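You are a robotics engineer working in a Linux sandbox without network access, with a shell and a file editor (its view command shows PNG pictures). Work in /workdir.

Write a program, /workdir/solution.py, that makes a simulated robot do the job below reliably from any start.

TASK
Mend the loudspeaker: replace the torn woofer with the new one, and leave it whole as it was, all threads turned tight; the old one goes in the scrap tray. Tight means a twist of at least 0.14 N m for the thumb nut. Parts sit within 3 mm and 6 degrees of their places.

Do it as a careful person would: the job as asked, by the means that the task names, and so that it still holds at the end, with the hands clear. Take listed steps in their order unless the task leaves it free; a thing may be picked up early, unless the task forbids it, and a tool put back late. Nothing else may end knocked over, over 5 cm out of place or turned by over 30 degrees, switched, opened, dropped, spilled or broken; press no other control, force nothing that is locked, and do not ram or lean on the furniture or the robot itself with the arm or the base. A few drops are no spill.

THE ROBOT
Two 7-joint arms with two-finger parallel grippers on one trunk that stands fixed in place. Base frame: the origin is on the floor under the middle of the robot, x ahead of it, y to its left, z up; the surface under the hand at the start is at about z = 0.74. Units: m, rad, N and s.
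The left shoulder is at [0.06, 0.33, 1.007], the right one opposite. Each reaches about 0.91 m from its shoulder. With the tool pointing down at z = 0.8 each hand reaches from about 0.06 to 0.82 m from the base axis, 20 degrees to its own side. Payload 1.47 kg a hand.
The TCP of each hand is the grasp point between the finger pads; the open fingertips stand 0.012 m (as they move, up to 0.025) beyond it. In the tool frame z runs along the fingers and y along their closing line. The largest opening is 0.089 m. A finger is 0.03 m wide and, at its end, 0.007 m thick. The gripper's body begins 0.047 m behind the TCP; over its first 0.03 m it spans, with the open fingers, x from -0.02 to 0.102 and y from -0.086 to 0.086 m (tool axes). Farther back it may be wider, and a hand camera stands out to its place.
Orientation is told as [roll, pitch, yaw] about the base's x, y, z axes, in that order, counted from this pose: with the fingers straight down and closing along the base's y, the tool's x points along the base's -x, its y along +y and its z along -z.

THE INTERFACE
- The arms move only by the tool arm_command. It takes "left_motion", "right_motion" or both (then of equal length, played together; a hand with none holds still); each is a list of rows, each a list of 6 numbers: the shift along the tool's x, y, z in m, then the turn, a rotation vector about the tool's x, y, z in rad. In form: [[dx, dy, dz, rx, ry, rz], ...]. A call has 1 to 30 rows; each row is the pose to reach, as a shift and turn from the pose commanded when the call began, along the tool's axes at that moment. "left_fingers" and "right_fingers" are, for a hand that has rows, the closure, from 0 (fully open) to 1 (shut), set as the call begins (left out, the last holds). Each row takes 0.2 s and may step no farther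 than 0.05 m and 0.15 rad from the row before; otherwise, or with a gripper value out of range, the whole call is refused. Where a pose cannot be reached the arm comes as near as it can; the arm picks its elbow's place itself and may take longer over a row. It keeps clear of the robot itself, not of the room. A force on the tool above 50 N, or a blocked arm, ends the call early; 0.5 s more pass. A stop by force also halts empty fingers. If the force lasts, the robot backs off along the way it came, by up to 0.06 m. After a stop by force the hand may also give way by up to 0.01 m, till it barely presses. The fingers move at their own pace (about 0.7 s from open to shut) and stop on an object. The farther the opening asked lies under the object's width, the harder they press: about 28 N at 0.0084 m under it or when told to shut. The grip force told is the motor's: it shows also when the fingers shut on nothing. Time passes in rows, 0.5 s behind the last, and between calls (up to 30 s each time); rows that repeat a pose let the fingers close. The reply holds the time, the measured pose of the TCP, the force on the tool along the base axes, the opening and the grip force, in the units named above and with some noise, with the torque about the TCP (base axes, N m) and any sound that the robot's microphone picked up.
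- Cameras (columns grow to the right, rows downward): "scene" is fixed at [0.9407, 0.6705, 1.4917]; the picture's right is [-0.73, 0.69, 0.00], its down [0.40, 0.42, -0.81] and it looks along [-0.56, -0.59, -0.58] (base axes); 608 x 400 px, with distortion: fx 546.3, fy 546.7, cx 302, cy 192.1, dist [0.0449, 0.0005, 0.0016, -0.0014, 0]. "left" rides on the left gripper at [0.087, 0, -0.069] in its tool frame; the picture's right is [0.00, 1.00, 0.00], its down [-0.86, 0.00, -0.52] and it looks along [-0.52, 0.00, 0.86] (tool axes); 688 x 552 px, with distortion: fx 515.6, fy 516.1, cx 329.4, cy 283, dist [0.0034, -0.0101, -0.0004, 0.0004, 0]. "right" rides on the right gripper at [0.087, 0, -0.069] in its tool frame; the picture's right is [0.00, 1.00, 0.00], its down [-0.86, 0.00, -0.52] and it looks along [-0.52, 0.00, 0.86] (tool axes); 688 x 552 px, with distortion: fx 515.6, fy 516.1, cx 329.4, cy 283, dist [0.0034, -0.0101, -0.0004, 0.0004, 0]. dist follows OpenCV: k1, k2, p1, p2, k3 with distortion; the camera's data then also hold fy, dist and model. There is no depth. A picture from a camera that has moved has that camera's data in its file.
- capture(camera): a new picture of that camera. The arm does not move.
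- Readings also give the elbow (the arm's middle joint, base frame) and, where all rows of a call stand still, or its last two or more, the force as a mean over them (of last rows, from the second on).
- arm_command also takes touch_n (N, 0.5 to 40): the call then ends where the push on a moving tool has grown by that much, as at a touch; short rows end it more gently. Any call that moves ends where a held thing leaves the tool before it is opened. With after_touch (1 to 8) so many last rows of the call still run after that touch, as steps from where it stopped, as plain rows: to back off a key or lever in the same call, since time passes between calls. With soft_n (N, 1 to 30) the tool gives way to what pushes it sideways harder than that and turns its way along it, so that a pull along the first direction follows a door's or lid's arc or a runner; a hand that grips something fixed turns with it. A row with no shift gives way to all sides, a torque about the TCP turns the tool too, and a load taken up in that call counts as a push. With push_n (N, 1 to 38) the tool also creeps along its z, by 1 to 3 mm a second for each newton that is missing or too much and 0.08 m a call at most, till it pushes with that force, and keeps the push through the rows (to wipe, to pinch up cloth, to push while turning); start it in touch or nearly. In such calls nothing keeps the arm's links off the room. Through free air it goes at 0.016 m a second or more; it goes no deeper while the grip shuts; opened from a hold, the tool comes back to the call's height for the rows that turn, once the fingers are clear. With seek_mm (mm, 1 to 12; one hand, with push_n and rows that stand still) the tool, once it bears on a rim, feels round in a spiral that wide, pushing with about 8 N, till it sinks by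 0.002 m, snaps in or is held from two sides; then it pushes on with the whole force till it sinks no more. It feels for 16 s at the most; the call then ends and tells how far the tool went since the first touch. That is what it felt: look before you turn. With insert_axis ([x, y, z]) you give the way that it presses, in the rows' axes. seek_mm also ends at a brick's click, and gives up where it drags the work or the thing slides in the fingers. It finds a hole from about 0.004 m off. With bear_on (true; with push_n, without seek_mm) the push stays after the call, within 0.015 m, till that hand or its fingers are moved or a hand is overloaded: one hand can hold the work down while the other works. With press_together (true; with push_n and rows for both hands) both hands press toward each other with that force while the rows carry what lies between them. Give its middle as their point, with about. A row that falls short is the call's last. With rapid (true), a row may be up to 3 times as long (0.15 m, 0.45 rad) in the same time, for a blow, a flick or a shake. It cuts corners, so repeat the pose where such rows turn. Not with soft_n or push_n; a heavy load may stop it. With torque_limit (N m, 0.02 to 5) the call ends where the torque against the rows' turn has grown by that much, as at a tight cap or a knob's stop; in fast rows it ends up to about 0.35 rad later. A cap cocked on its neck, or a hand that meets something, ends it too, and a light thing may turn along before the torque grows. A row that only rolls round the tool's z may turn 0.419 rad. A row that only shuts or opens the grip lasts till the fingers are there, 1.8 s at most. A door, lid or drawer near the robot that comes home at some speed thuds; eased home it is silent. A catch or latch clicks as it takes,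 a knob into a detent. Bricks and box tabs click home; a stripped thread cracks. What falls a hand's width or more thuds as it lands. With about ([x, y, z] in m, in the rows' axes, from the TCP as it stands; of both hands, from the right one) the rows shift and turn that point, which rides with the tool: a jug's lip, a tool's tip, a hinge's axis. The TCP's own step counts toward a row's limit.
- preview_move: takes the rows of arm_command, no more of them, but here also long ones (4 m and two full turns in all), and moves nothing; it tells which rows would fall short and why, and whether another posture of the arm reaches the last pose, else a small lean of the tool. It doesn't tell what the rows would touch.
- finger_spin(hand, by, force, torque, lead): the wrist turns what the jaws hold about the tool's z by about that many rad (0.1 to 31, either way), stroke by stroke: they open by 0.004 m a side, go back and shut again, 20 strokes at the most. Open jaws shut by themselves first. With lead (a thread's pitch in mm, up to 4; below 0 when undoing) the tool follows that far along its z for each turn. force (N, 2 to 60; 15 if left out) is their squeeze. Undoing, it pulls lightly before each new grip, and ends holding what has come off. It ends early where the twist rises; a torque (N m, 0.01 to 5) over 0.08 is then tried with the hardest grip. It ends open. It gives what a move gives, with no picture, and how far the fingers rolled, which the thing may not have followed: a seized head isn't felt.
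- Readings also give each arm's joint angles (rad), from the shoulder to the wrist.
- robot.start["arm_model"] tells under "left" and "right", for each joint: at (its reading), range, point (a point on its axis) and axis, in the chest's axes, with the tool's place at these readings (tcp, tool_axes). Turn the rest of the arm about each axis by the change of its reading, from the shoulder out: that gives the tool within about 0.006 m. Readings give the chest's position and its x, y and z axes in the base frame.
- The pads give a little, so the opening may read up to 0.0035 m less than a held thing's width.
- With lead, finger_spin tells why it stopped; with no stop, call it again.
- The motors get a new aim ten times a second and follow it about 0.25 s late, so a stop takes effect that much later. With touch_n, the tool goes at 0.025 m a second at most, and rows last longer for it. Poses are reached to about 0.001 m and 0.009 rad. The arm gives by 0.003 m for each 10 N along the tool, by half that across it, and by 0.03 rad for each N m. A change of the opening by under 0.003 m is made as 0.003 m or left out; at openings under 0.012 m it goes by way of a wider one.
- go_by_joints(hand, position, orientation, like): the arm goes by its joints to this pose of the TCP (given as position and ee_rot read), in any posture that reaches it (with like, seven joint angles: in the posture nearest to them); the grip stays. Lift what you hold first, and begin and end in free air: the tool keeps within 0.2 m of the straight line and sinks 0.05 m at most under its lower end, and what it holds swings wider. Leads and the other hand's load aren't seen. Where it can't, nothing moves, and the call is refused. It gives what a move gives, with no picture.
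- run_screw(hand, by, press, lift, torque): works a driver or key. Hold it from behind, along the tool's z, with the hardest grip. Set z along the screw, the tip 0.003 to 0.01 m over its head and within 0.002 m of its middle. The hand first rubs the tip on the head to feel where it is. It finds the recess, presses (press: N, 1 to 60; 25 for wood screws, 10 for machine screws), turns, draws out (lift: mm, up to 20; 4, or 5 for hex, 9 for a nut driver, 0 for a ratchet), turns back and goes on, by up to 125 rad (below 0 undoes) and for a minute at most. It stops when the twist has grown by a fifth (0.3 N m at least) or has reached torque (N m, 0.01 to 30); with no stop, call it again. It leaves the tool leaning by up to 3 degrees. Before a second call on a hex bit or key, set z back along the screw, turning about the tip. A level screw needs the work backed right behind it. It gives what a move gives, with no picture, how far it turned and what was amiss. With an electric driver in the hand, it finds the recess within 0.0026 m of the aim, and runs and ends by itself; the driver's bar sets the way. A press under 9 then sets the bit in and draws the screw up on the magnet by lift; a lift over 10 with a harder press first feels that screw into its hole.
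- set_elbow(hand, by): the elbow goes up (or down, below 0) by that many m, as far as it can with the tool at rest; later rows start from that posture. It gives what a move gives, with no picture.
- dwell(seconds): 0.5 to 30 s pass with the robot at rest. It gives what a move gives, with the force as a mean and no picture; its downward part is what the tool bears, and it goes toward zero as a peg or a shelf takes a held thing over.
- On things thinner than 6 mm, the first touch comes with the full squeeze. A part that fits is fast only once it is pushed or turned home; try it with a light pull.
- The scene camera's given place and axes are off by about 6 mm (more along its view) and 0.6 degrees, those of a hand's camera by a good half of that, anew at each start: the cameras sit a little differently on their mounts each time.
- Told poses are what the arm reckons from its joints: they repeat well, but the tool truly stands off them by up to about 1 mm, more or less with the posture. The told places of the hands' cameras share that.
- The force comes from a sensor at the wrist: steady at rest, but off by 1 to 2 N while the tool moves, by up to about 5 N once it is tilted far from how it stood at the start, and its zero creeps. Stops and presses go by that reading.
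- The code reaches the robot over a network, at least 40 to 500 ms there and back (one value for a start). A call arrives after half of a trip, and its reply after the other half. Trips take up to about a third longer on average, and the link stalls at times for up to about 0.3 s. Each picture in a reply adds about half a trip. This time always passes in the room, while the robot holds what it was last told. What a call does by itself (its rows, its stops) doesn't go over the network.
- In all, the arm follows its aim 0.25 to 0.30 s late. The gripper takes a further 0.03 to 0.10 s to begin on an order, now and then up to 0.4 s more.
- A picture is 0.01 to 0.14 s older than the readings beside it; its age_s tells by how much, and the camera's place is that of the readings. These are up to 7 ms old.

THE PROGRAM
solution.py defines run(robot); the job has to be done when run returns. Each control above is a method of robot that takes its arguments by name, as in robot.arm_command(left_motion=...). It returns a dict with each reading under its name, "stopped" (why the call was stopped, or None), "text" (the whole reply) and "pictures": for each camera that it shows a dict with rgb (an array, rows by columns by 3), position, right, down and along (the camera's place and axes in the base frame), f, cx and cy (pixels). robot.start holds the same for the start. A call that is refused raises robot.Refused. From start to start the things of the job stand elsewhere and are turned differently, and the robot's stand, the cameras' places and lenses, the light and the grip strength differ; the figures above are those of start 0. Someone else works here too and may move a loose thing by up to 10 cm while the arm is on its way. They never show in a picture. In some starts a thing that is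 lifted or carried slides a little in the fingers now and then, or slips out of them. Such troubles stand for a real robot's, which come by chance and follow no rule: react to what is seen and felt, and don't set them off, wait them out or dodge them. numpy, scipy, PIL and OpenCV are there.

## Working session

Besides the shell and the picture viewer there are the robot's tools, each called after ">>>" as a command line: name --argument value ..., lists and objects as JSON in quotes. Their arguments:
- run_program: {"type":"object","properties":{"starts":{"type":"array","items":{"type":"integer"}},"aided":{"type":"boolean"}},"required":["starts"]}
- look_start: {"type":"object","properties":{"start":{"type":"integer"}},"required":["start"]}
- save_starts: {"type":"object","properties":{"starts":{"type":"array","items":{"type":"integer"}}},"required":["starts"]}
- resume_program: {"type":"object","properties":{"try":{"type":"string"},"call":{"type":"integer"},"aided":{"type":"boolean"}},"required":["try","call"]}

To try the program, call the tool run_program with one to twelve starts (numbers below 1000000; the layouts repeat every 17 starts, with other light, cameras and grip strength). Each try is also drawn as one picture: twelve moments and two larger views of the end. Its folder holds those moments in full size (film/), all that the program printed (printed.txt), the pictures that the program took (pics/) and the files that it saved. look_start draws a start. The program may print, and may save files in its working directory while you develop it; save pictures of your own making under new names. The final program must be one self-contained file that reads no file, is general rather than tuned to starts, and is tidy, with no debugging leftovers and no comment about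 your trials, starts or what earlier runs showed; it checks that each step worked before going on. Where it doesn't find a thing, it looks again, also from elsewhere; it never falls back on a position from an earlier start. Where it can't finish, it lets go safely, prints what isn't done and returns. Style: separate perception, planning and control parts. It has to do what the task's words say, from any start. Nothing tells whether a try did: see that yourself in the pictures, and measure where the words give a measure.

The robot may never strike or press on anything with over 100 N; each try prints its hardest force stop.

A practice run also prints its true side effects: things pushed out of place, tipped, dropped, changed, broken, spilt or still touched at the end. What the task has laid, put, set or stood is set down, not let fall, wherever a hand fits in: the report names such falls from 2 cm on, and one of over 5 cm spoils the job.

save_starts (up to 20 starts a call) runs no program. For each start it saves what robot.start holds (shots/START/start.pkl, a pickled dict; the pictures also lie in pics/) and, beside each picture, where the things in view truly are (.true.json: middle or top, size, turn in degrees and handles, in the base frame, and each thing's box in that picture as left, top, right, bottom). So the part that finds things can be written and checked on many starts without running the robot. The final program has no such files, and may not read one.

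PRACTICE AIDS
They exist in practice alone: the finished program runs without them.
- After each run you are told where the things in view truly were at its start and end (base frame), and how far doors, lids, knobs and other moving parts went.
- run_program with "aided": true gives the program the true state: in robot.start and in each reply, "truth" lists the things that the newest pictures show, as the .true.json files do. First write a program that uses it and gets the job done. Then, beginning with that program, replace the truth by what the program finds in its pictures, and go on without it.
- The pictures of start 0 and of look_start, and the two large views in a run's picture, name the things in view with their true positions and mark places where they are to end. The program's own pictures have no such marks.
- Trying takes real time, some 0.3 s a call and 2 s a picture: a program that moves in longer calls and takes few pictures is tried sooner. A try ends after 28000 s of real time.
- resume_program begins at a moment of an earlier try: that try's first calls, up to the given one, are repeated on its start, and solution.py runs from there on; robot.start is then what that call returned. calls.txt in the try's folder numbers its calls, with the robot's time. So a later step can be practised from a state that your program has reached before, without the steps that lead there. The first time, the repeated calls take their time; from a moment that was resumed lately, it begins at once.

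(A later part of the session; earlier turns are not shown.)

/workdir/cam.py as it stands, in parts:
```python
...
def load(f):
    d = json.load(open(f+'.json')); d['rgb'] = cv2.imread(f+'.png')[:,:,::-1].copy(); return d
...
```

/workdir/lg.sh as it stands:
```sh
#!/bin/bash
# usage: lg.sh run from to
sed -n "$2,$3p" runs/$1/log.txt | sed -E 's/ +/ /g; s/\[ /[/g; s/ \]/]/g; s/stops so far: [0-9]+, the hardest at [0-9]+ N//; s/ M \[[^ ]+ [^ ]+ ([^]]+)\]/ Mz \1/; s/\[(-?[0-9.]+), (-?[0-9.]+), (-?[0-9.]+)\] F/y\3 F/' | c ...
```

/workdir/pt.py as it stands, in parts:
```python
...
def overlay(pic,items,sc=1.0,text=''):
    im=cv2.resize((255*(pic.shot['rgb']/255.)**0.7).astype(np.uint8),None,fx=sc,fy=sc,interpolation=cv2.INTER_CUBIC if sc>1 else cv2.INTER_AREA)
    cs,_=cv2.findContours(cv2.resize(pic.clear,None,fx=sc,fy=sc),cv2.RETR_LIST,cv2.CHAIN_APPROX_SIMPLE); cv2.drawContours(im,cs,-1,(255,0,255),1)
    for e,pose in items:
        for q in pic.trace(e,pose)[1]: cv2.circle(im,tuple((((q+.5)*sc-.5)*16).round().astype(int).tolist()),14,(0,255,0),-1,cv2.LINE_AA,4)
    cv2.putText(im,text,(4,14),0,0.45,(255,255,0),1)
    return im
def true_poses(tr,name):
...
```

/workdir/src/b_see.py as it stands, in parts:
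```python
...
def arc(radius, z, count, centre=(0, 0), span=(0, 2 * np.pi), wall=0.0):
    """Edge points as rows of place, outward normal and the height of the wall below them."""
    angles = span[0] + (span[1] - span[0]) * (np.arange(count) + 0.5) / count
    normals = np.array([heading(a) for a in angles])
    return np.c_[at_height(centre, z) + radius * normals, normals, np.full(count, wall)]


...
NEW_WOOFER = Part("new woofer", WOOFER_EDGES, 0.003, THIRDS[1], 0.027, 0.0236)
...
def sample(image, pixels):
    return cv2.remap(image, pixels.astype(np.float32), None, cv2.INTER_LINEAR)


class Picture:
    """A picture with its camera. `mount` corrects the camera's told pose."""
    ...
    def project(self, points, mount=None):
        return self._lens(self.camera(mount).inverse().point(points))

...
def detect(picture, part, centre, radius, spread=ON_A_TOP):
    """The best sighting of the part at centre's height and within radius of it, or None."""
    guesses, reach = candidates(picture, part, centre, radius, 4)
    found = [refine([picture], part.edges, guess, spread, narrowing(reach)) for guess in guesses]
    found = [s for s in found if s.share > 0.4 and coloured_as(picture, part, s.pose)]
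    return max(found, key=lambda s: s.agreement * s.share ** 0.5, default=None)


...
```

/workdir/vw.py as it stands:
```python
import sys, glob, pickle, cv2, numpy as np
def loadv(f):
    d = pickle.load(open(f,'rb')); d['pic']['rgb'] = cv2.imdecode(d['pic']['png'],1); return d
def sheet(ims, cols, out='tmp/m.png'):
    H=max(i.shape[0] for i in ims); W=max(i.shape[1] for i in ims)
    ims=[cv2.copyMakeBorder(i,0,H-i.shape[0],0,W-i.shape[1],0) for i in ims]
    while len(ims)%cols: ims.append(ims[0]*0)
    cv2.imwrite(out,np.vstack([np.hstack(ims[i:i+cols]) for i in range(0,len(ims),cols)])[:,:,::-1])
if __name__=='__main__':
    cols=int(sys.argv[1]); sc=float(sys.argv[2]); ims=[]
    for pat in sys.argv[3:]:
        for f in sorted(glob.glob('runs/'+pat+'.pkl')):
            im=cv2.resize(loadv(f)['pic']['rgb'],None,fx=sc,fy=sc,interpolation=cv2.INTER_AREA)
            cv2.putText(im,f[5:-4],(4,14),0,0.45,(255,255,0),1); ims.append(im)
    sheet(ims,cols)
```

```bash
cd /workdir && ./lg.sh 007_start0 8 70 150 | grep -v snap | awk '{print $1,$2,$4,$(NF-7),$(NF-6),$(NF-5),$(NF-4),$(NF-3),$NF}' | tail -44 | column -c 200; for s in 1 2 5; do head -1 runs/007_start$s/log.txt; ./lg.sh 007_start$s 9 40 330 | grep -v snap | tail -9; done; grep -h "seek" runs/006_start[02]/log.txt | cut -c1-520; grep -h "held thing" runs/006_start10/log.txt | cut -c1-400
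```

```text
fast
grip t 30.2 p [0.4808 0.0416 0.9057] y-1.346 F [-1.92 -1.25 0.85] Mz 0.01 w 0.0209 28.2 q7 2.356 
roll 4.90 t 32.9 p [0.4809 0.0412 0.9054] y1.843 F [-0.3 0.5 0.2] Mz -0.1 w 0.0205 28.2 q7 -0.681 stopped in row 10 (left hand): the torque grew by the amount asked; the commanded pose is now the measured one 
 true thumb nut [([0.481, 0.042, 0.877], -130.0, 0), ([0.581, 0.084, 0.877], -127.0, 0), ([0.494, 0.149, 0.877], -127.0, 0)]
roll 0.60 t 34.7 p [0.4809 0.0412 0.9054] y1.832 F [0. 0.6 -0.2] Mz -0.12 w 0.0205 27.8 q7 -0.691 stopped in row 2 (left hand): the torque grew by the amount asked; the commanded pose is now the measured one 
dwell t 36.1 p [0.4809 0.0412 0.9054] y1.836 F [-0.01 0.5 -0.2] Mz -0.02 w 0.0205 27.9 q7 -0.688 
 true thumb nut [([0.481, 0.042, 0.877], -130.0, 0), ([0.581, 0.084, 0.877], -127.0, 0), ([0.494, 0.149, 0.877], -127.0, 0)]
roll 0.60 t 37.8 p [0.4809 0.0412 0.9054] y1.829 F [0.2 0.3 0.2] Mz -0.14 w 0.0205 28.1 q7 -0.695 stopped in row 2 (left hand): the torque grew by the amount asked; the commanded pose is now the measured one 
dwell t 39.2 p [0.4809 0.0412 0.9054] y1.833 F [0.16 0.27 0.19] Mz -0.02 w 0.0205 27.9 q7 -0.691 
 true thumb nut [([0.481, 0.042, 0.877], -131.0, 0), ([0.581, 0.084, 0.877], -127.0, 0), ([0.494, 0.149, 0.877], -127.0, 0)]
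spin
roll -3.00 t 23.5 p [0.5228 0.1636 0.9048] y-2.831 F [3.6 0.2 -0.1] Mz 0. w 0.0207 28.3 q7 0.667 
 true thumb nut [([0.522, 0.163, 0.877], 69.0, 0), ([0.596, 0.242, 0.877], -103.0, 0), ([0.491, 0.267, 0.877], -103.0, 0)]
grip t 25.6 p [0.5215 0.1621 0.9049] y-2.84 F [0.94 0.26 -0.17] Mz -0.01 w 0.0296 0.1 q7 0.663 
finger_spin t 42.1 p [0.5221 0.1639 0.9042] y1.215 F [0.17 0.23 0.2] Mz -0.01 w 0.0315 0.0 q7 -1.553 the twist at the wrist rose to the torque asked for ['fingers rolled: 2.409', 'strokes: 3']
 true thumb nut [([0.522, 0.163, 0.877], -118.0, 0), ([0.596, 0.242, 0.877], -103.0, 0), ([0.491, 0.267, 0.877], -103.0, 0)]
grip t 44.2 p [0.5221 0.1639 0.9042] y1.213 F [0.18 0.23 0.16] Mz -0.05 w 0.0207 28.4 q7 -1.553 
roll 0.60 t 45.6 p [0.5221 0.1638 0.9042] y1.202 F [-0.1 0.7 0.1] Mz -0.22 w 0.0207 27.7 q7 -1.564 stopped in row 2 (left hand): the torque grew by the amount asked; the commanded pose is now the measured one 
dwell t 47.0 p [0.5221 0.1638 0.9042] y1.208 F [0.06 0.12 0.51] Mz -0.1 w 0.0207 28.3 q7 -1.559 
 true thumb nut [([0.522, 0.163, 0.877], -119.0, 0), ([0.596, 0.242, 0.877], -103.0, 0), ([0.491, 0.267, 0.877], -103.0, 0)]
medium
grip t 24.5 p [0.5401 0.1476 0.9054] y-0.656 F [0.3 0.41 0.38] Mz 0. w 0.0209 28.0 q7 2.78 
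roll 5.70 t 28.9 p [0.5408 0.1469 0.9053] y2.747 F [1.6 0.8 0.7] Mz -0.07 w 0.0209 28.2 q7 -0.033 stopped in row 17 (left hand): the torque grew by the amount asked; the commanded pose is now the measured one 
 true thumb nut [([0.614, 0.068, 0.877], -76.0, 0), ([0.645, 0.172, 0.877], -76.0, 0), ([0.54, 0.147, 0.877], -69.0, 0)]
roll 0.60 t 30.4 p [0.5407 0.1469 0.9053] y2.697 F [0.2 0.7 0.] Mz -0.05 w 0.0209 27.8 q7 -0.082 stopped in row 3 (left hand): the torque grew by the amount asked; the commanded pose is now the measured one 
dwell t 31.5 p [0.5407 0.1469 0.9053] y2.697 F [0.39 0.4 -0.03] Mz -0.02 w 0.0209 28.2 q7 -0.08 
 true thumb nut [([0.614, 0.068, 0.877], -76.0, 0), ([0.645, 0.172, 0.877], -76.0, 0), ([0.54, 0.147, 0.877], -72.0, 0)]
roll 0.60 t 32.8 p [0.5407 0.1469 0.9053] y2.672 F [0.1 -0.1 -0.1] Mz -0.02 w 0.0209 27.9 q7 -0.105 stopped in row 3 (left hand): the torque grew by the amount asked; the commanded pose is now the measured one 
dwell t 33.9 p [0.5407 0.1469 0.9054] y2.672 F [0.05 -0.1 -0.19] Mz -0.01 w 0.0209 27.9 q7 -0.105 
 true thumb nut [([0.614, 0.068, 0.877], -76.0, 0), ([0.645, 0.172, 0.877], -76.0, 0), ([0.54, 0.147, 0.877], -74.0, 0)]
seek t 470.1 p [0.6126 0.1661 0.8875] [-0.007, 0.0, -2.346] F [-0.62 -0.06  2.69] M [0.17 0.04 0.17] w 0.0236 27.6 q7 0.86  ['the left tool went since the first touch: [-0.001, 0.0002, -0.0009]']
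  snap 64 seeknew
seek t 512.7 p [0.6138 0.1699 0.9165] [0.002, 0.014, 1.808] F [-0.53 -0.19  5.99] M [ 0.01 -0.03  0.  ] w 0.0228 27.9 q7 -1.168 stopped in row 3 (left hand): it sank and bears again, or is held from two sides; the commanded pose is now the measured one ['the left tool went since the first touch: [-0.0007, 0.003, -0.0091]']
  snap 75 seekguard
seek t 560.7 p [0.5484 0.2119 0.8875] [-0.002, -0.011, -2.834] F [0.87 1.36 2.85] M [ 0.1   0.   -0.01] w 0.0236 27.4 q7 1.3 stopped in row 3 (left hand): it sank and bears again, or is held from two sides; the commanded pose is now the measured one ['the left tool went since the first touch: [0.0015, -0.0001, -0.0003]']
  snap 64 seeknew
move [0.4425 0.0638 0.9236] t 123.1 p [0.4424 0.0646 0.9237] [0.0, 0.002, -1.484] F [-0.3 -0.1  0.5] M [ 0.02 -0.05 -0.01] w 0.0 22.3 q7 2.274 stopped in row 4 (left hand): the held thing left the tool; the commanded pose is now the measured one 
move [0.3565 0.3478 0.847 ] t 429.4 p [0.3583 0.3476 0.8459] [0.005, -0.002, -2.833] F [ 0.6  0.  -0.2] M [0.01 0.07 0.01] w 0.0 22.7 q7 0.963 stopped in row 6 (left hand): the held thing left the tool; the commanded pose is now the measured one bash: column: command not found
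```

```bash
cd /workdir && ./lg.sh 007_start0 8 70 150 | grep roll | sed -E 's/.* y(-?[0-9.]+) F.* Mz ([^ ]+) .*/\1:\2/' | tr '\n' ' '; echo; n=$(grep -n "held thing" runs/006_start10/log.txt | head -1 | cut -d: -f1); ./lg.sh 006_start10 $((n-7)) $((n+6)) 210; grep -c "held thing" runs/006_*/log.txt runs/007_*/log.txt; grep -h -A3 "held thing" runs/006_start{7,9,14,16,1,2}/log.txt | cut -c1-200 | head -20; tail -30 runs/006_start10/printed.txt | cut -c1-300
```

```text
0.312:0. 0.053:-0.09 0.096:-0.08 0.131:-0.05 0.169:-0.04 0.211:-0.05 0.255:-0.06 0.293:-0.04 0.333:-0.03 0.373:-0.02 0.415:-0.04 3.021:-0.03 0.815:0.01 0.763:0. 0.719:0.01 0.668:0. 0.618:0.01 0.564:0.01 0.515:0.01 0.466:0.01 0.413:0. 0.363:0.01 0.319:0. 0.269:0.02 0.218:0.01 0.169:0.05 0.115:0.06 0.069:0.08 0.019:0.07 -0.03:0.14 -0.08:0.15 -0.127:0.14 -0.176:0.12 -0.227:0.21 -0.274:0.24 -0.323:0.27 -0.373:0.33 -0.426:0.23 -0.476:0.18 -0.527:0.15 -0.581:0.15 -0.628:0.16 -0.677:0.17 -0.727:0.16 -0.771:0.27 -0.82:0.22 -0.873:0.19 -0.928:0.13 -0.979:0.07 -0.996:0.04 -1.0:0.04 -1.002:0.04 -1.002:0.05 
roll -5.70 t 118.8 p [0.3856 0.0572 0.9083] y-0.981 F [-0.1 -0.1 -0.1] Mz -0.01 w 0.0207 27.6 q7 2.836 
strokes 7
 snap 11 nutoff
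 true thumb nut [([0.386, 0.057, 0.884], 64.0, 0), ([0.387, 0.165, 0.877], -60.0, 0), ([0.293, 0.112, 0.877], -60.0, 0)]
move [0.386 0.057 0.9236] t 120.8 p [0.3866 0.0575 0.924] y-0.984 F [0. -0.2 -0.1] Mz -0.01 w 0.0207 28.0 q7 2.824 
 snap 12 nutheld
 true thumb nut [([0.386, 0.058, 0.899], 64.0, 0), ([0.387, 0.165, 0.877], -60.0, 0), ([0.293, 0.112, 0.877], -60.0, 0)]
move [0.4425 0.0638 0.9236] t 123.1 p [0.4424 0.0646 0.9237] y-1.484 F [-0.3 -0.1 0.5] Mz -0.01 w 0.0 22.3 q7 2.274 stopped in row 4 (left hand): the held thing left the tool; the commanded pose is now the meas
 snap 13 nutheld
move [0.4425 0.0638 0.906] t 124.4 p [0.4426 0.0642 0.9062] y-1.484 F [0.1 -0.5 0.4] Mz -0.01 w 0.0 21.6 q7 2.281 
move [0.4425 0.0638 0.888] t 126.2 p [0.4425 0.0638 0.904] y-1.484 F [0.1 -0.2 0.6] Mz -0.01 w 0.0 22.6 q7 2.283 stopped in row 5 (left hand): the force on the tool changed by as much as was asked; the commande
 snap 14 nutdown
 true thumb nut [([0.443, 0.065, 0.871], 40.0, 0), ([0.387, 0.165, 0.877], -60.0, 0), ([0.293, 0.112, 0.877], -60.0, 0)]
grip t 127.8 p [0.4425 0.0638 0.9039] y-1.484 F [0.23 -0.12 0.21] Mz 0. w 0.0319 0.1 q7 2.283 
runs/006_start0/log.txt:0
runs/006_start1/log.txt:3
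runs/006_start10/log.txt:2
runs/006_start14/log.txt:3
runs/006_start16/log.txt:0
runs/006_start2/log.txt:0
runs/006_start7/log.txt:2
runs/006_start9/log.txt:3
runs/007_start0/log.txt:0
runs/007_start1/log.txt:0
runs/007_start15/log.txt:0
runs/007_start2/log.txt:0
runs/007_start3/log.txt:0
runs/007_start4/log.txt:0
runs/007_start5/log.txt:0
move [0.6115 0.2019 0.9199] t 396.7 p [0.611  0.203  0.9079] [0.0, -0.002, -3.038] F [-0.6 -0.3  0.3] M [ 0.05 -0.1  -0.02] w 0.0 22.7 q7 0.12 stopped in row 3 (left hand): the held thing left the too
  snap 43 liftold
     true torn woofer [([0.608, 0.195, 0.843], -114.0, 0)]
move [0.6111 0.2024 0.985 ] t 399.3 p [0.6106 0.2027 0.9847] [0.0, 0.0, -3.038] F [-0.4 -0.2  0.1] M [ 0.03 -0.07 -0.01] w 0.0 22.7 q7 0.166  
--
move [0.6061 0.0598 0.9592] t 564.3 p [0.6049 0.0591 0.9486] [0.004, -0.012, -1.017] F [-0.6 -0.1  0. ] M [ 0.03 -0.07 -0.02] w 0.0 20.7 q7 2.368 stopped in row 4 (left hand): the held thing left the 
  snap 82 liftnut
move [0.604 0.059 0.935] t 565.4 p [0.6053 0.0591 0.9459] [0.009, -0.016, -1.016] F [-3.8  1.1 15.1] M [0.3  0.15 0.02] w 0.0 22.4 q7 2.368  ['stops so far: 2, the hardest at 75 N']
move [0.5859 0.1457 0.935 ] t 566.8 p [0.5859 0.1443 0.9366] [-0.005, -0.002, -0.633] F [-0.9 -1.8  2.6] M [ 0.1  -0.12 -0.02] w 0.0 22.5 q7 2.621  ['stops so far: 2, the hardest at 75 N']
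--
move [0.58 0.14 0.96] t 306.6 p [0.5466 0.0023 0.9604] [0.0, 0.002, -2.864] F [ 0.1 -0.1  0.4] M [0.   0.02 0.  ] w 0.0 21.3 q7 0.658 stopped in row 3 (left hand): the held thing left the tool; the co
  snap 34 carryguard
move [0.58   0.14   0.7978] t 308.6 p [0.5799 0.1392 0.7977] [-0.002, 0.0, -2.866] F [0.6 0.3 0.5] M [-0.08  0.06 -0.01] w 0.0 21.8 q7 0.298  
  snap 35 lowguard
--
move [ 0.5282 -0.0702  0.985 ] t 340.1 p [ 0.5277 -0.0708  0.9829] [0.004, 0.0, -2.862] F [0.2 0.2 0.4] M [-0.05  0.03  0.  ] w 0.0 20.1 q7 0.771 stopped in row 5 (left hand): the held thing left the 
  snap 44 heldold
roll 1.05 t 341.4 p [ 0.5276 -0.0716  0.9829] [0.0, 0.0, 2.372] F [ 0.3 -0.2 -0.1] M [ 0.    0.05 -0.02] w 0.0 19.6 q7 -0.206  
move [ 0.3926 -0.2745  0.9829] t 343.5 p [ 0.3966 -0.2672  0.9824] [-0.004, 0.0, 2.084] F [0.3 0.  0.2] M [0.   0.04 0.  ] w 0.0 19.7 q7 -0.054  ['left hand out of reach, approached as far as the arm 
--
```

```bash
cd /workdir && for s in 1 7 9 14; do for n in $(grep -n "held thing" runs/006_start$s/log.txt | cut -d: -f1); do echo "=== start $s line $n"; ./lg.sh 006_start$s $((n-4)) $((n+4)) 175 | sed -E 's/stopped in row ([0-9]+) .*held thing.*/LEFT row \1/'; done; done
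```

```text
=== start 1 line 209
 snap 33 liftguard
 true wire guard [([0.505, -0.087, 0.897], -111.0, 8)]
move [0.5077 -0.0811 0.96] t 364.8 p [0.5067 -0.0814 0.9487] y-2.751 F [-0.4 -1.9 -22.4] Mz -0.01 w 0.0229 27.9 q7 1.684 
spot (np.float64(0.017863486916646586), array([0.58, 0.12, 0.]))
move [0.58 0.12 0.96] t 366.1 p [0.5105 -0.0723 0.9605] y-2.756 F [0.3 0.3 0.2] Mz 0.01 w 0.0 23.2 q7 1.665 LEFT row 1
 snap 34 carryguard
move [0.58 0.12 0.7978] t 369.2 p [0.5795 0.1197 0.7977] y-2.758 F [-0.2 0.3 0.] Mz 0. w 0.0 23.0 q7 1.466 
 snap 35 lowguard
move [0.58 0.12 0.7858] t 373.3 p [0.58 0.1204 0.7863] y-2.756 F [-0.2 0.6 0.3] Mz 0. w 0.0 22.8 q7 1.473 
=== start 1 line 243
 snap 42 gripold
move [0.508 -0.0812 0.9342] t 408.1 p [0.5073 -0.0797 0.9279] y-2.798 F [-2.5 1.4 -10.7] Mz 0.07 w 0.0231 27.9 q7 1.653 
 snap 43 liftold
 true torn woofer [([0.512, -0.087, 0.843], -115.0, 0)]
move [0.5077 -0.0811 0.985] t 410.6 p [0.5081 -0.0806 0.9692] y-2.8 F [0.5 0.3 0.] Mz 0. w 0.0 22.7 q7 1.613 LEFT row 5
 snap 44 heldold
roll 1.14 t 412.6 p [0.5079 -0.0807 0.969] y2.341 F [0.2 -0.1 0.3] Mz 0.01 w 0.0 22.6 q7 0.48 
move [0.3759 -0.2834 0.9692] t 413.8 p [0.5079 -0.0806 0.9689] y2.346 F [0.4 0.2 0.4] Mz 0. w 0.0 22.9 q7 0.483 ['left hand out of reach, approached as far as the arm can: row
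 snap 45 carryold
=== start 1 line 340
 snap 70 gripguard2
move [0.5258 -0.0866 0.9366] t 537.9 p [0.5243 -0.082 0.9253] y-3.087 F [-2.5 7. -8.9] Mz -0.09 w 0.0224 27.8 q7 0.693 ['']
 snap 71 liftguard2
move [0.5258 -0.0866 0.965] t 539.7 p [0.523 -0.0881 0.9556] y-3.093 F [-1. -2.8 -23.1] Mz -0.08 w 0.0231 27.9 q7 0.7 ['']
move [0.5211 -0.0816 0.965] t 541.1 p [0.5218 -0.0828 0.9675] y-3.096 F [-0.3 0.9 0.3] Mz 0.01 w 0.0 21.5 q7 0.677 LEFT row 1
 snap 72 overguard
 true wire guard [([0.525, -0.081, 0.891], -114.0, 5)]
move [0.5211 -0.0816 0.9348] t 543.9 p [0.5212 -0.0813 0.9353] y-3.098 F [0.7 0.4 1.1] Mz 0. w 0.0 22.0 q7 0.67 ['']
move [0.521 -0.0818 0.9344] t 545.0 p [0.5217 -0.0818 0.9354] y-3.096 F [-0.2 1.5 2.8] Mz 0.02 w 0.0 21.9 q7 0.672 ['']
=== start 7 line 250
 snap 41 aboveold
move [0.6111 0.2024 0.889] t 393.9 p [0.6115 0.2019 0.8999] y-3.041 F [-0.1 -0.6 0.5] Mz -0.01 w 0.034 0.3 q7 0.115 stopped in row 5 (left hand): the force on the tool changed
grip t 395.4 p [0.6126 0.2013 0.9048] y-3.04 F [-0.9 -1.43 5.35] Mz -0.02 w 0.0 22.1 q7 0.117 
 snap 42 gripold
move [0.6115 0.2019 0.9199] t 396.7 p [0.611 0.203 0.9079] y-3.038 F [-0.6 -0.3 0.3] Mz -0.02 w 0.0 22.7 q7 0.12 LEFT row 3
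 snap 43 liftold
 true torn woofer [([0.608, 0.195, 0.843], -114.0, 0)]
move [0.6111 0.2024 0.985] t 399.3 p [0.6106 0.2027 0.9847] y-3.038 F [-0.4 -0.2 0.1] Mz -0.01 w 0.0 22.7 q7 0.166 
 snap 44 heldold
=== start 7 line 386
 snap 80 abovenut
move [0.604 0.059 0.898] t 561.3 p [0.6061 0.0598 0.9392] y-1.021 F [-0.9 1.1 4.9] Mz 0.01 w 0.0368 1.0 q7 2.358 stopped in row 2 (left hand): the force on the tool changed by
grip t 562.6 p [0.6062 0.058 0.9444] y-1.019 F [-0.99 0.56 10.4] Mz -0.05 w 0.0204 28.0 q7 2.368 ['']
 snap 81 gripnut
move [0.6061 0.0598 0.9592] t 564.3 p [0.6049 0.0591 0.9486] y-1.017 F [-0.6 -0.1 0.] Mz -0.02 w 0.0 20.7 q7 2.368 LEFT row 4
 snap 82 liftnut
move [0.604 0.059 0.935] t 565.4 p [0.6053 0.0591 0.9459] y-1.016 F [-3.8 1.1 15.1] Mz 0.02 w 0.0 22.4 q7 2.368 ['']
move [0.5859 0.1457 0.935] t 566.8 p [0.5859 0.1443 0.9366] y-0.633 F [-0.9 -1.8 2.6] Mz -0.02 w 0.0 22.5 q7 2.621 ['']
move [0.5859 0.1457 0.916] t 567.7 p [0.5856 0.1454 0.9164] y-0.632 F [-1.2 -1. 0.8] Mz -0.02 w 0.0 20.6 q7 2.609 ['']
=== start 9 line 207
 snap 33 liftguard
 true wire guard [([0.527, -0.076, 0.896], -103.0, 9)]
move [0.5282 -0.0702 0.96] t 305.4 p [0.5263 -0.0686 0.9484] y-2.865 F [-0.8 2.6 -16.5] Mz -0.07 w 0.0232 28.2 q7 0.775 
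spot (np.float64(0.017834558805349038), array([0.58, 0.14, 0.]))
move [0.58 0.14 0.96] t 306.6 p [0.5466 0.0023 0.9604] y-2.864 F [0.1 -0.1 0.4] Mz 0. w 0.0 21.3 q7 0.658 LEFT row 3
 snap 34 carryguard
move [0.58 0.14 0.7978] t 308.6 p [0.5799 0.1392 0.7977] y-2.866 F [0.6 0.3 0.5] Mz -0.01 w 0.0 21.8 q7 0.298 
 snap 35 lowguard
move [0.58 0.14 0.7858] t 311.9 p [0.5799 0.1401 0.7858] y-2.864 F [0.4 0.2 0.6] Mz -0.01 w 0.0 21.5 q7 0.29 
=== start 9 line 239
 snap 42 gripold
move [0.5291 -0.0701 0.9383] t 338.3 p [0.5254 -0.0672 0.9278] y-2.859 F [-2.9 4.9 -10.7] Mz 0.01 w 0.0228 28.0 q7 0.745 
 snap 43 liftold
 true torn woofer [([0.537, -0.074, 0.844], -108.0, 0)]
move [0.5282 -0.0702 0.985] t 340.1 p [0.5277 -0.0708 0.9829] y-2.862 F [0.2 0.2 0.4] Mz 0. w 0.0 20.1 q7 0.771 LEFT row 5
 snap 44 heldold
roll 1.05 t 341.4 p [0.5276 -0.0716 0.9829] y2.372 F [0.3 -0.2 -0.1] Mz -0.02 w 0.0 19.6 q7 -0.206 
move [0.3926 -0.2745 0.9829] t 343.5 p [0.3966 -0.2672 0.9824] y2.084 F [0.3 0. 0.2] Mz 0. w 0.0 19.7 q7 -0.054 ['left hand out of reach, approached as far as the arm can: row
 snap 45 carryold
=== start 9 line 295
 snap 59 liftnew
 true new woofer [([0.441, 0.367, 0.801], -86.0, 0)]
move [0.4404 0.373 0.985] t 395.2 p [0.4409 0.3741 0.9843] y-2.529 F [0.6 0. -4.5] Mz 0. w 0.0236 28.0 q7 0.668 
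 snap 60 heldnew
move [0.5471 -0.0688 0.985] t 399.1 p [0.5475 -0.0689 0.9886] y-2.986 F [0.5 0. 0.1] Mz 0. w 0.0 21.0 q7 0.782 LEFT row 12
 snap 61 overnew
 true new woofer [([0.537, -0.051, 0.933], -135.0, 58)]
move [0.5471 -0.0688 0.906] t 400.3 p [0.5472 -0.069 0.9875] y-2.986 F [0.5 0.2 0.2] Mz 0. w 0.0 20.5 q7 0.784 stopped in row 1 (left hand): the force on the tool changed by a
move [0.5471 -0.0688 0.9223] t 401.5 p [0.5546 -0.0769 0.9837] y-2.994 F [0.7 0. 1.9] Mz -0.01 w 0.0 20.5 q7 0.782 stopped in row 2 (left hand): the force on the tool passed i
=== start 14 line 211
 snap 33 liftguard
 true wire guard [([0.708, 0.078, 0.896], -66.0, 7)]
move [0.7063 0.0841 0.96] t 346.4 p [0.7062 0.0848 0.9472] y2.107 F [-2.3 1.3 -16.6] Mz -0.08 w 0.0229 28.0 q7 -0.672 
spot (np.float64(0.017859214606658555), array([0.62, 0.28, 0.]))
move [0.62 0.28 0.96] t 348.0 p [0.6688 0.1687 0.9609] y2.065 F [-0.3 -0.2 0.3] Mz 0. w 0.0 22.4 q7 -0.817 LEFT row 3
 snap 34 carryguard
move [0.62 0.28 0.7978] t 350.3 p [0.6198 0.2794 0.7981] y2.065 F [0.3 -0.2 0.3] Mz 0.01 w 0.0 22.3 q7 -0.997 
 snap 35 lowguard
move [0.62 0.28 0.7858] t 354.1 p [0.6198 0.2798 0.7858] y2.067 F [0.3 0. 0.2] Mz 0.02 w 0.0 22.7 q7 -0.997 
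=== start 14 line 246
 snap 42 gripold
move [0.7058 0.0838 0.9409] t 385.8 p [0.7056 0.0856 0.9327] y2.103 F [1. 2.3 -7.3] Mz -0.14 w 0.0237 28.1 q7 -0.67 
 snap 43 liftold
 true torn woofer [([0.708, 0.085, 0.843], -68.0, 0)]
move [0.7063 0.0841 0.985] t 388.3 p [0.7048 0.0848 0.9772] y2.105 F [0.4 -0.3 0.2] Mz 0.01 w 0.0 22.1 q7 -0.67 LEFT row 5
 snap 44 heldold
move [0.43 -0.188 0.9772] t 392.2 p [0.4306 -0.1869 0.977] y2.189 F [0.4 -0.1 0.4] Mz 0.03 w 0.0 22.9 q7 0.033 
 snap 45 carryold
move [0.43 -0.188 0.833] t 395.0 p [0.4303 -0.1879 0.8324] y2.189 F [0.5 -0.3 0.3] Mz 0.01 w 0.0 22.6 q7 0.051 
=== start 14 line 342
move [0.6969 0.0554 0.9359] t 514.0 p [0.6952 0.0612 0.9236] y-2.899 F [-4.2 5.7 -9.1] Mz -0.05 w 0.0229 27.7 q7 0.621 ['']
 snap 71 liftguard2
move [0.6969 0.0554 0.965] t 515.4 p [0.695 0.0595 0.9489] y-2.901 F [-3.8 3.3 -13.2] Mz -0.04 w 0.0237 27.3 q7 0.621 ['']
roll -0.33 t 516.4 p [0.6951 0.059 0.949] y-2.569 F [-4.1 2.8 -13.3] Mz 0. w 0.0231 28.1 q7 0.937 ['']
move [0.7096 0.0945 0.965] t 518.5 p [0.7101 0.0951 0.9641] y-2.271 F [0.4 -0.1 0.1] Mz 0.02 w 0.0 19.8 q7 1.173 LEFT row 3
 snap 72 overguard
 true wire guard [([0.694, 0.059, 0.89], -70.0, 5)]
move [0.7096 0.0945 0.9348] t 520.9 p [0.7091 0.0944 0.9347] y-2.271 F [0.5 -0.1 0.] Mz 0.02 w 0.0 20.7 q7 1.155 ['']
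move [0.7101 0.0945 0.9349] t 521.8 p [0.7092 0.0945 0.9347] y-2.271 F [0.6 -0.2 0.1] Mz 0.02 w 0.0 20.8 q7 1.155 ['']
```

```bash
cd /workdir && for s in 0 1 2 7 9 10 14 16; do grep -m1 -B1 dwell runs/006_start$s/log.txt | cut -c1-130; done; cat > t11.py <<'E'
from pt import *
M=pickle.load(open('tmp/mounts.pkl','rb'))
# depth of the cone at the plug, and the plug's shape, from the side silhouettes in a close view
d=loadv('runs/006_start2/v057_abovenew.pkl'); p=Picture(d['pic'],M[2],d['w'])
t=true_poses(d['truth'],'new woofer')[0][0]; r=detect(p,NEW_WOOFER,t.p,0.02)
it=[(arc(0.012,z,40),r.pose) for z in (-0.02,-0.01,0.007)]
a=overlay(p,it,3)[700:1150,800:1200]
# table mask
ims=[a]
for i in (2,13,10):
    s=pickle.load(open(f'shots/{i}/start.pkl','rb')); q=Picture(s['pictures']['scene'])
    steps=np.arange(-0.6,0.6,0.0027); x,y=np.meshgrid(steps,steps)
    ims.append(sample(q.shot['rgb'],q.project(np.array([0.6,0.1,0.74])+np.dstack([x,y,0*x]))))
sheet(ims,4)
E
python3 t11.py
```

```text
move [0.6183 0.1691 0.92  ] t 34.4 p [0.6183 0.1687 0.9274] [-0.002, 0.001, -1.024] F [-0.2 -0.1  0.5] M [ 0.03 -0.01  0.  ] w 0.0
dwell t 35.6 p [0.6184 0.1687 0.9274] [0.0, 0.0, -1.024] F [-0.07 -0.16  0.24] M [0.03 0.   0.01] w 0.0 22.9 q7 2.314  
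move [0.5183 0.0915 0.92  ] t 41.5 p [0.5187 0.0913 0.928 ] [0.0, 0.002, -1.22] F [-0.2  0.4  0.6] M [-0.05 -0.01 -0.01] w 0.0 23.
dwell t 42.9 p [0.5188 0.0913 0.928 ] [0.0, 0.002, -1.22] F [-0.2   0.36  0.3 ] M [-0.04 -0.02  0.  ] w 0.0 23.3 q7 2.375  
move [0.5364 0.2239 0.92  ] t 46.7 p [0.5367 0.2235 0.9272] [-0.004, 0.002, -0.963] F [0.1 0.3 0.6] M [-0.03  0.05  0.  ] w 0.0 19
dwell t 48.2 p [0.5368 0.2235 0.9272] [-0.002, 0.002, -0.963] F [0.1  0.32 0.2 ] M [-0.02  0.04  0.  ] w 0.0 19.3 q7 2.381  
move [0.6234 0.2007 0.92  ] t 36.2 p [0.6237 0.2008 0.9273] [-0.003, -0.003, -0.965] F [-0.3 -0.1  0.2] M [ 0.02 -0.01  0.  ] w 0.
dwell t 37.3 p [0.6238 0.2008 0.9273] [-0.003, -0.005, -0.965] F [-0.07 -0.07  0.18] M [-0.01  0.    0.  ] w 0.0 21.5 q7 2.313  
move [0.4967 0.1031 0.92  ] t 31.7 p [0.4969 0.1028 0.9274] [0.0, 0.002, -1.223] F [ 0.2  0.3 -0.1] M [-0.04  0.02  0.01] w 0.0 21
dwell t 32.8 p [0.4969 0.1028 0.9274] [0.0, 0.002, -1.223] F [0.22 0.09 0.05] M [-0.03  0.05  0.01] w 0.0 22.6 q7 2.391  
move [0.355  0.1114 0.92  ] t 37.6 p [0.3551 0.111  0.927 ] [-0.002, -0.002, -1.384] F [ 0.  -0.1  0.8] M [0.04 0.02 0.01] w 0.0 2
dwell t 38.9 p [0.3552 0.111  0.927 ] [-0.002, -0.002, -1.384] F [ 0.09 -0.2   0.55] M [0.03 0.02 0.  ] w 0.0 22.8 q7 2.283  
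move [0.5579 0.1852 0.92  ] t 37.2 p [0.5584 0.1855 0.9272] [-0.002, -0.002, -1.026] F [ 0.  -0.1  0.2] M [0.   0.01 0.  ] w 0.0 2
dwell t 38.4 p [0.5584 0.1855 0.9272] [-0.002, -0.002, -1.026] F [0.03 0.01 0.09] M [0.   0.02 0.  ] w 0.0 21.6 q7 2.37  
move [0.5305 0.173  0.92  ] t 37.1 p [0.5307 0.173  0.928 ] [-0.004, 0.0, -1.063] F [-0.3  0.  -0.1] M [ 0.01 -0.04 -0.01] w 0.0 2
dwell t 38.3 p [0.5308 0.1729 0.928 ] [-0.004, 0.0, -1.063] F [-0.44  0.06  0.15] M [ 0.02 -0.05 -0.01] w 0.0 23.1 q7 2.379  
```

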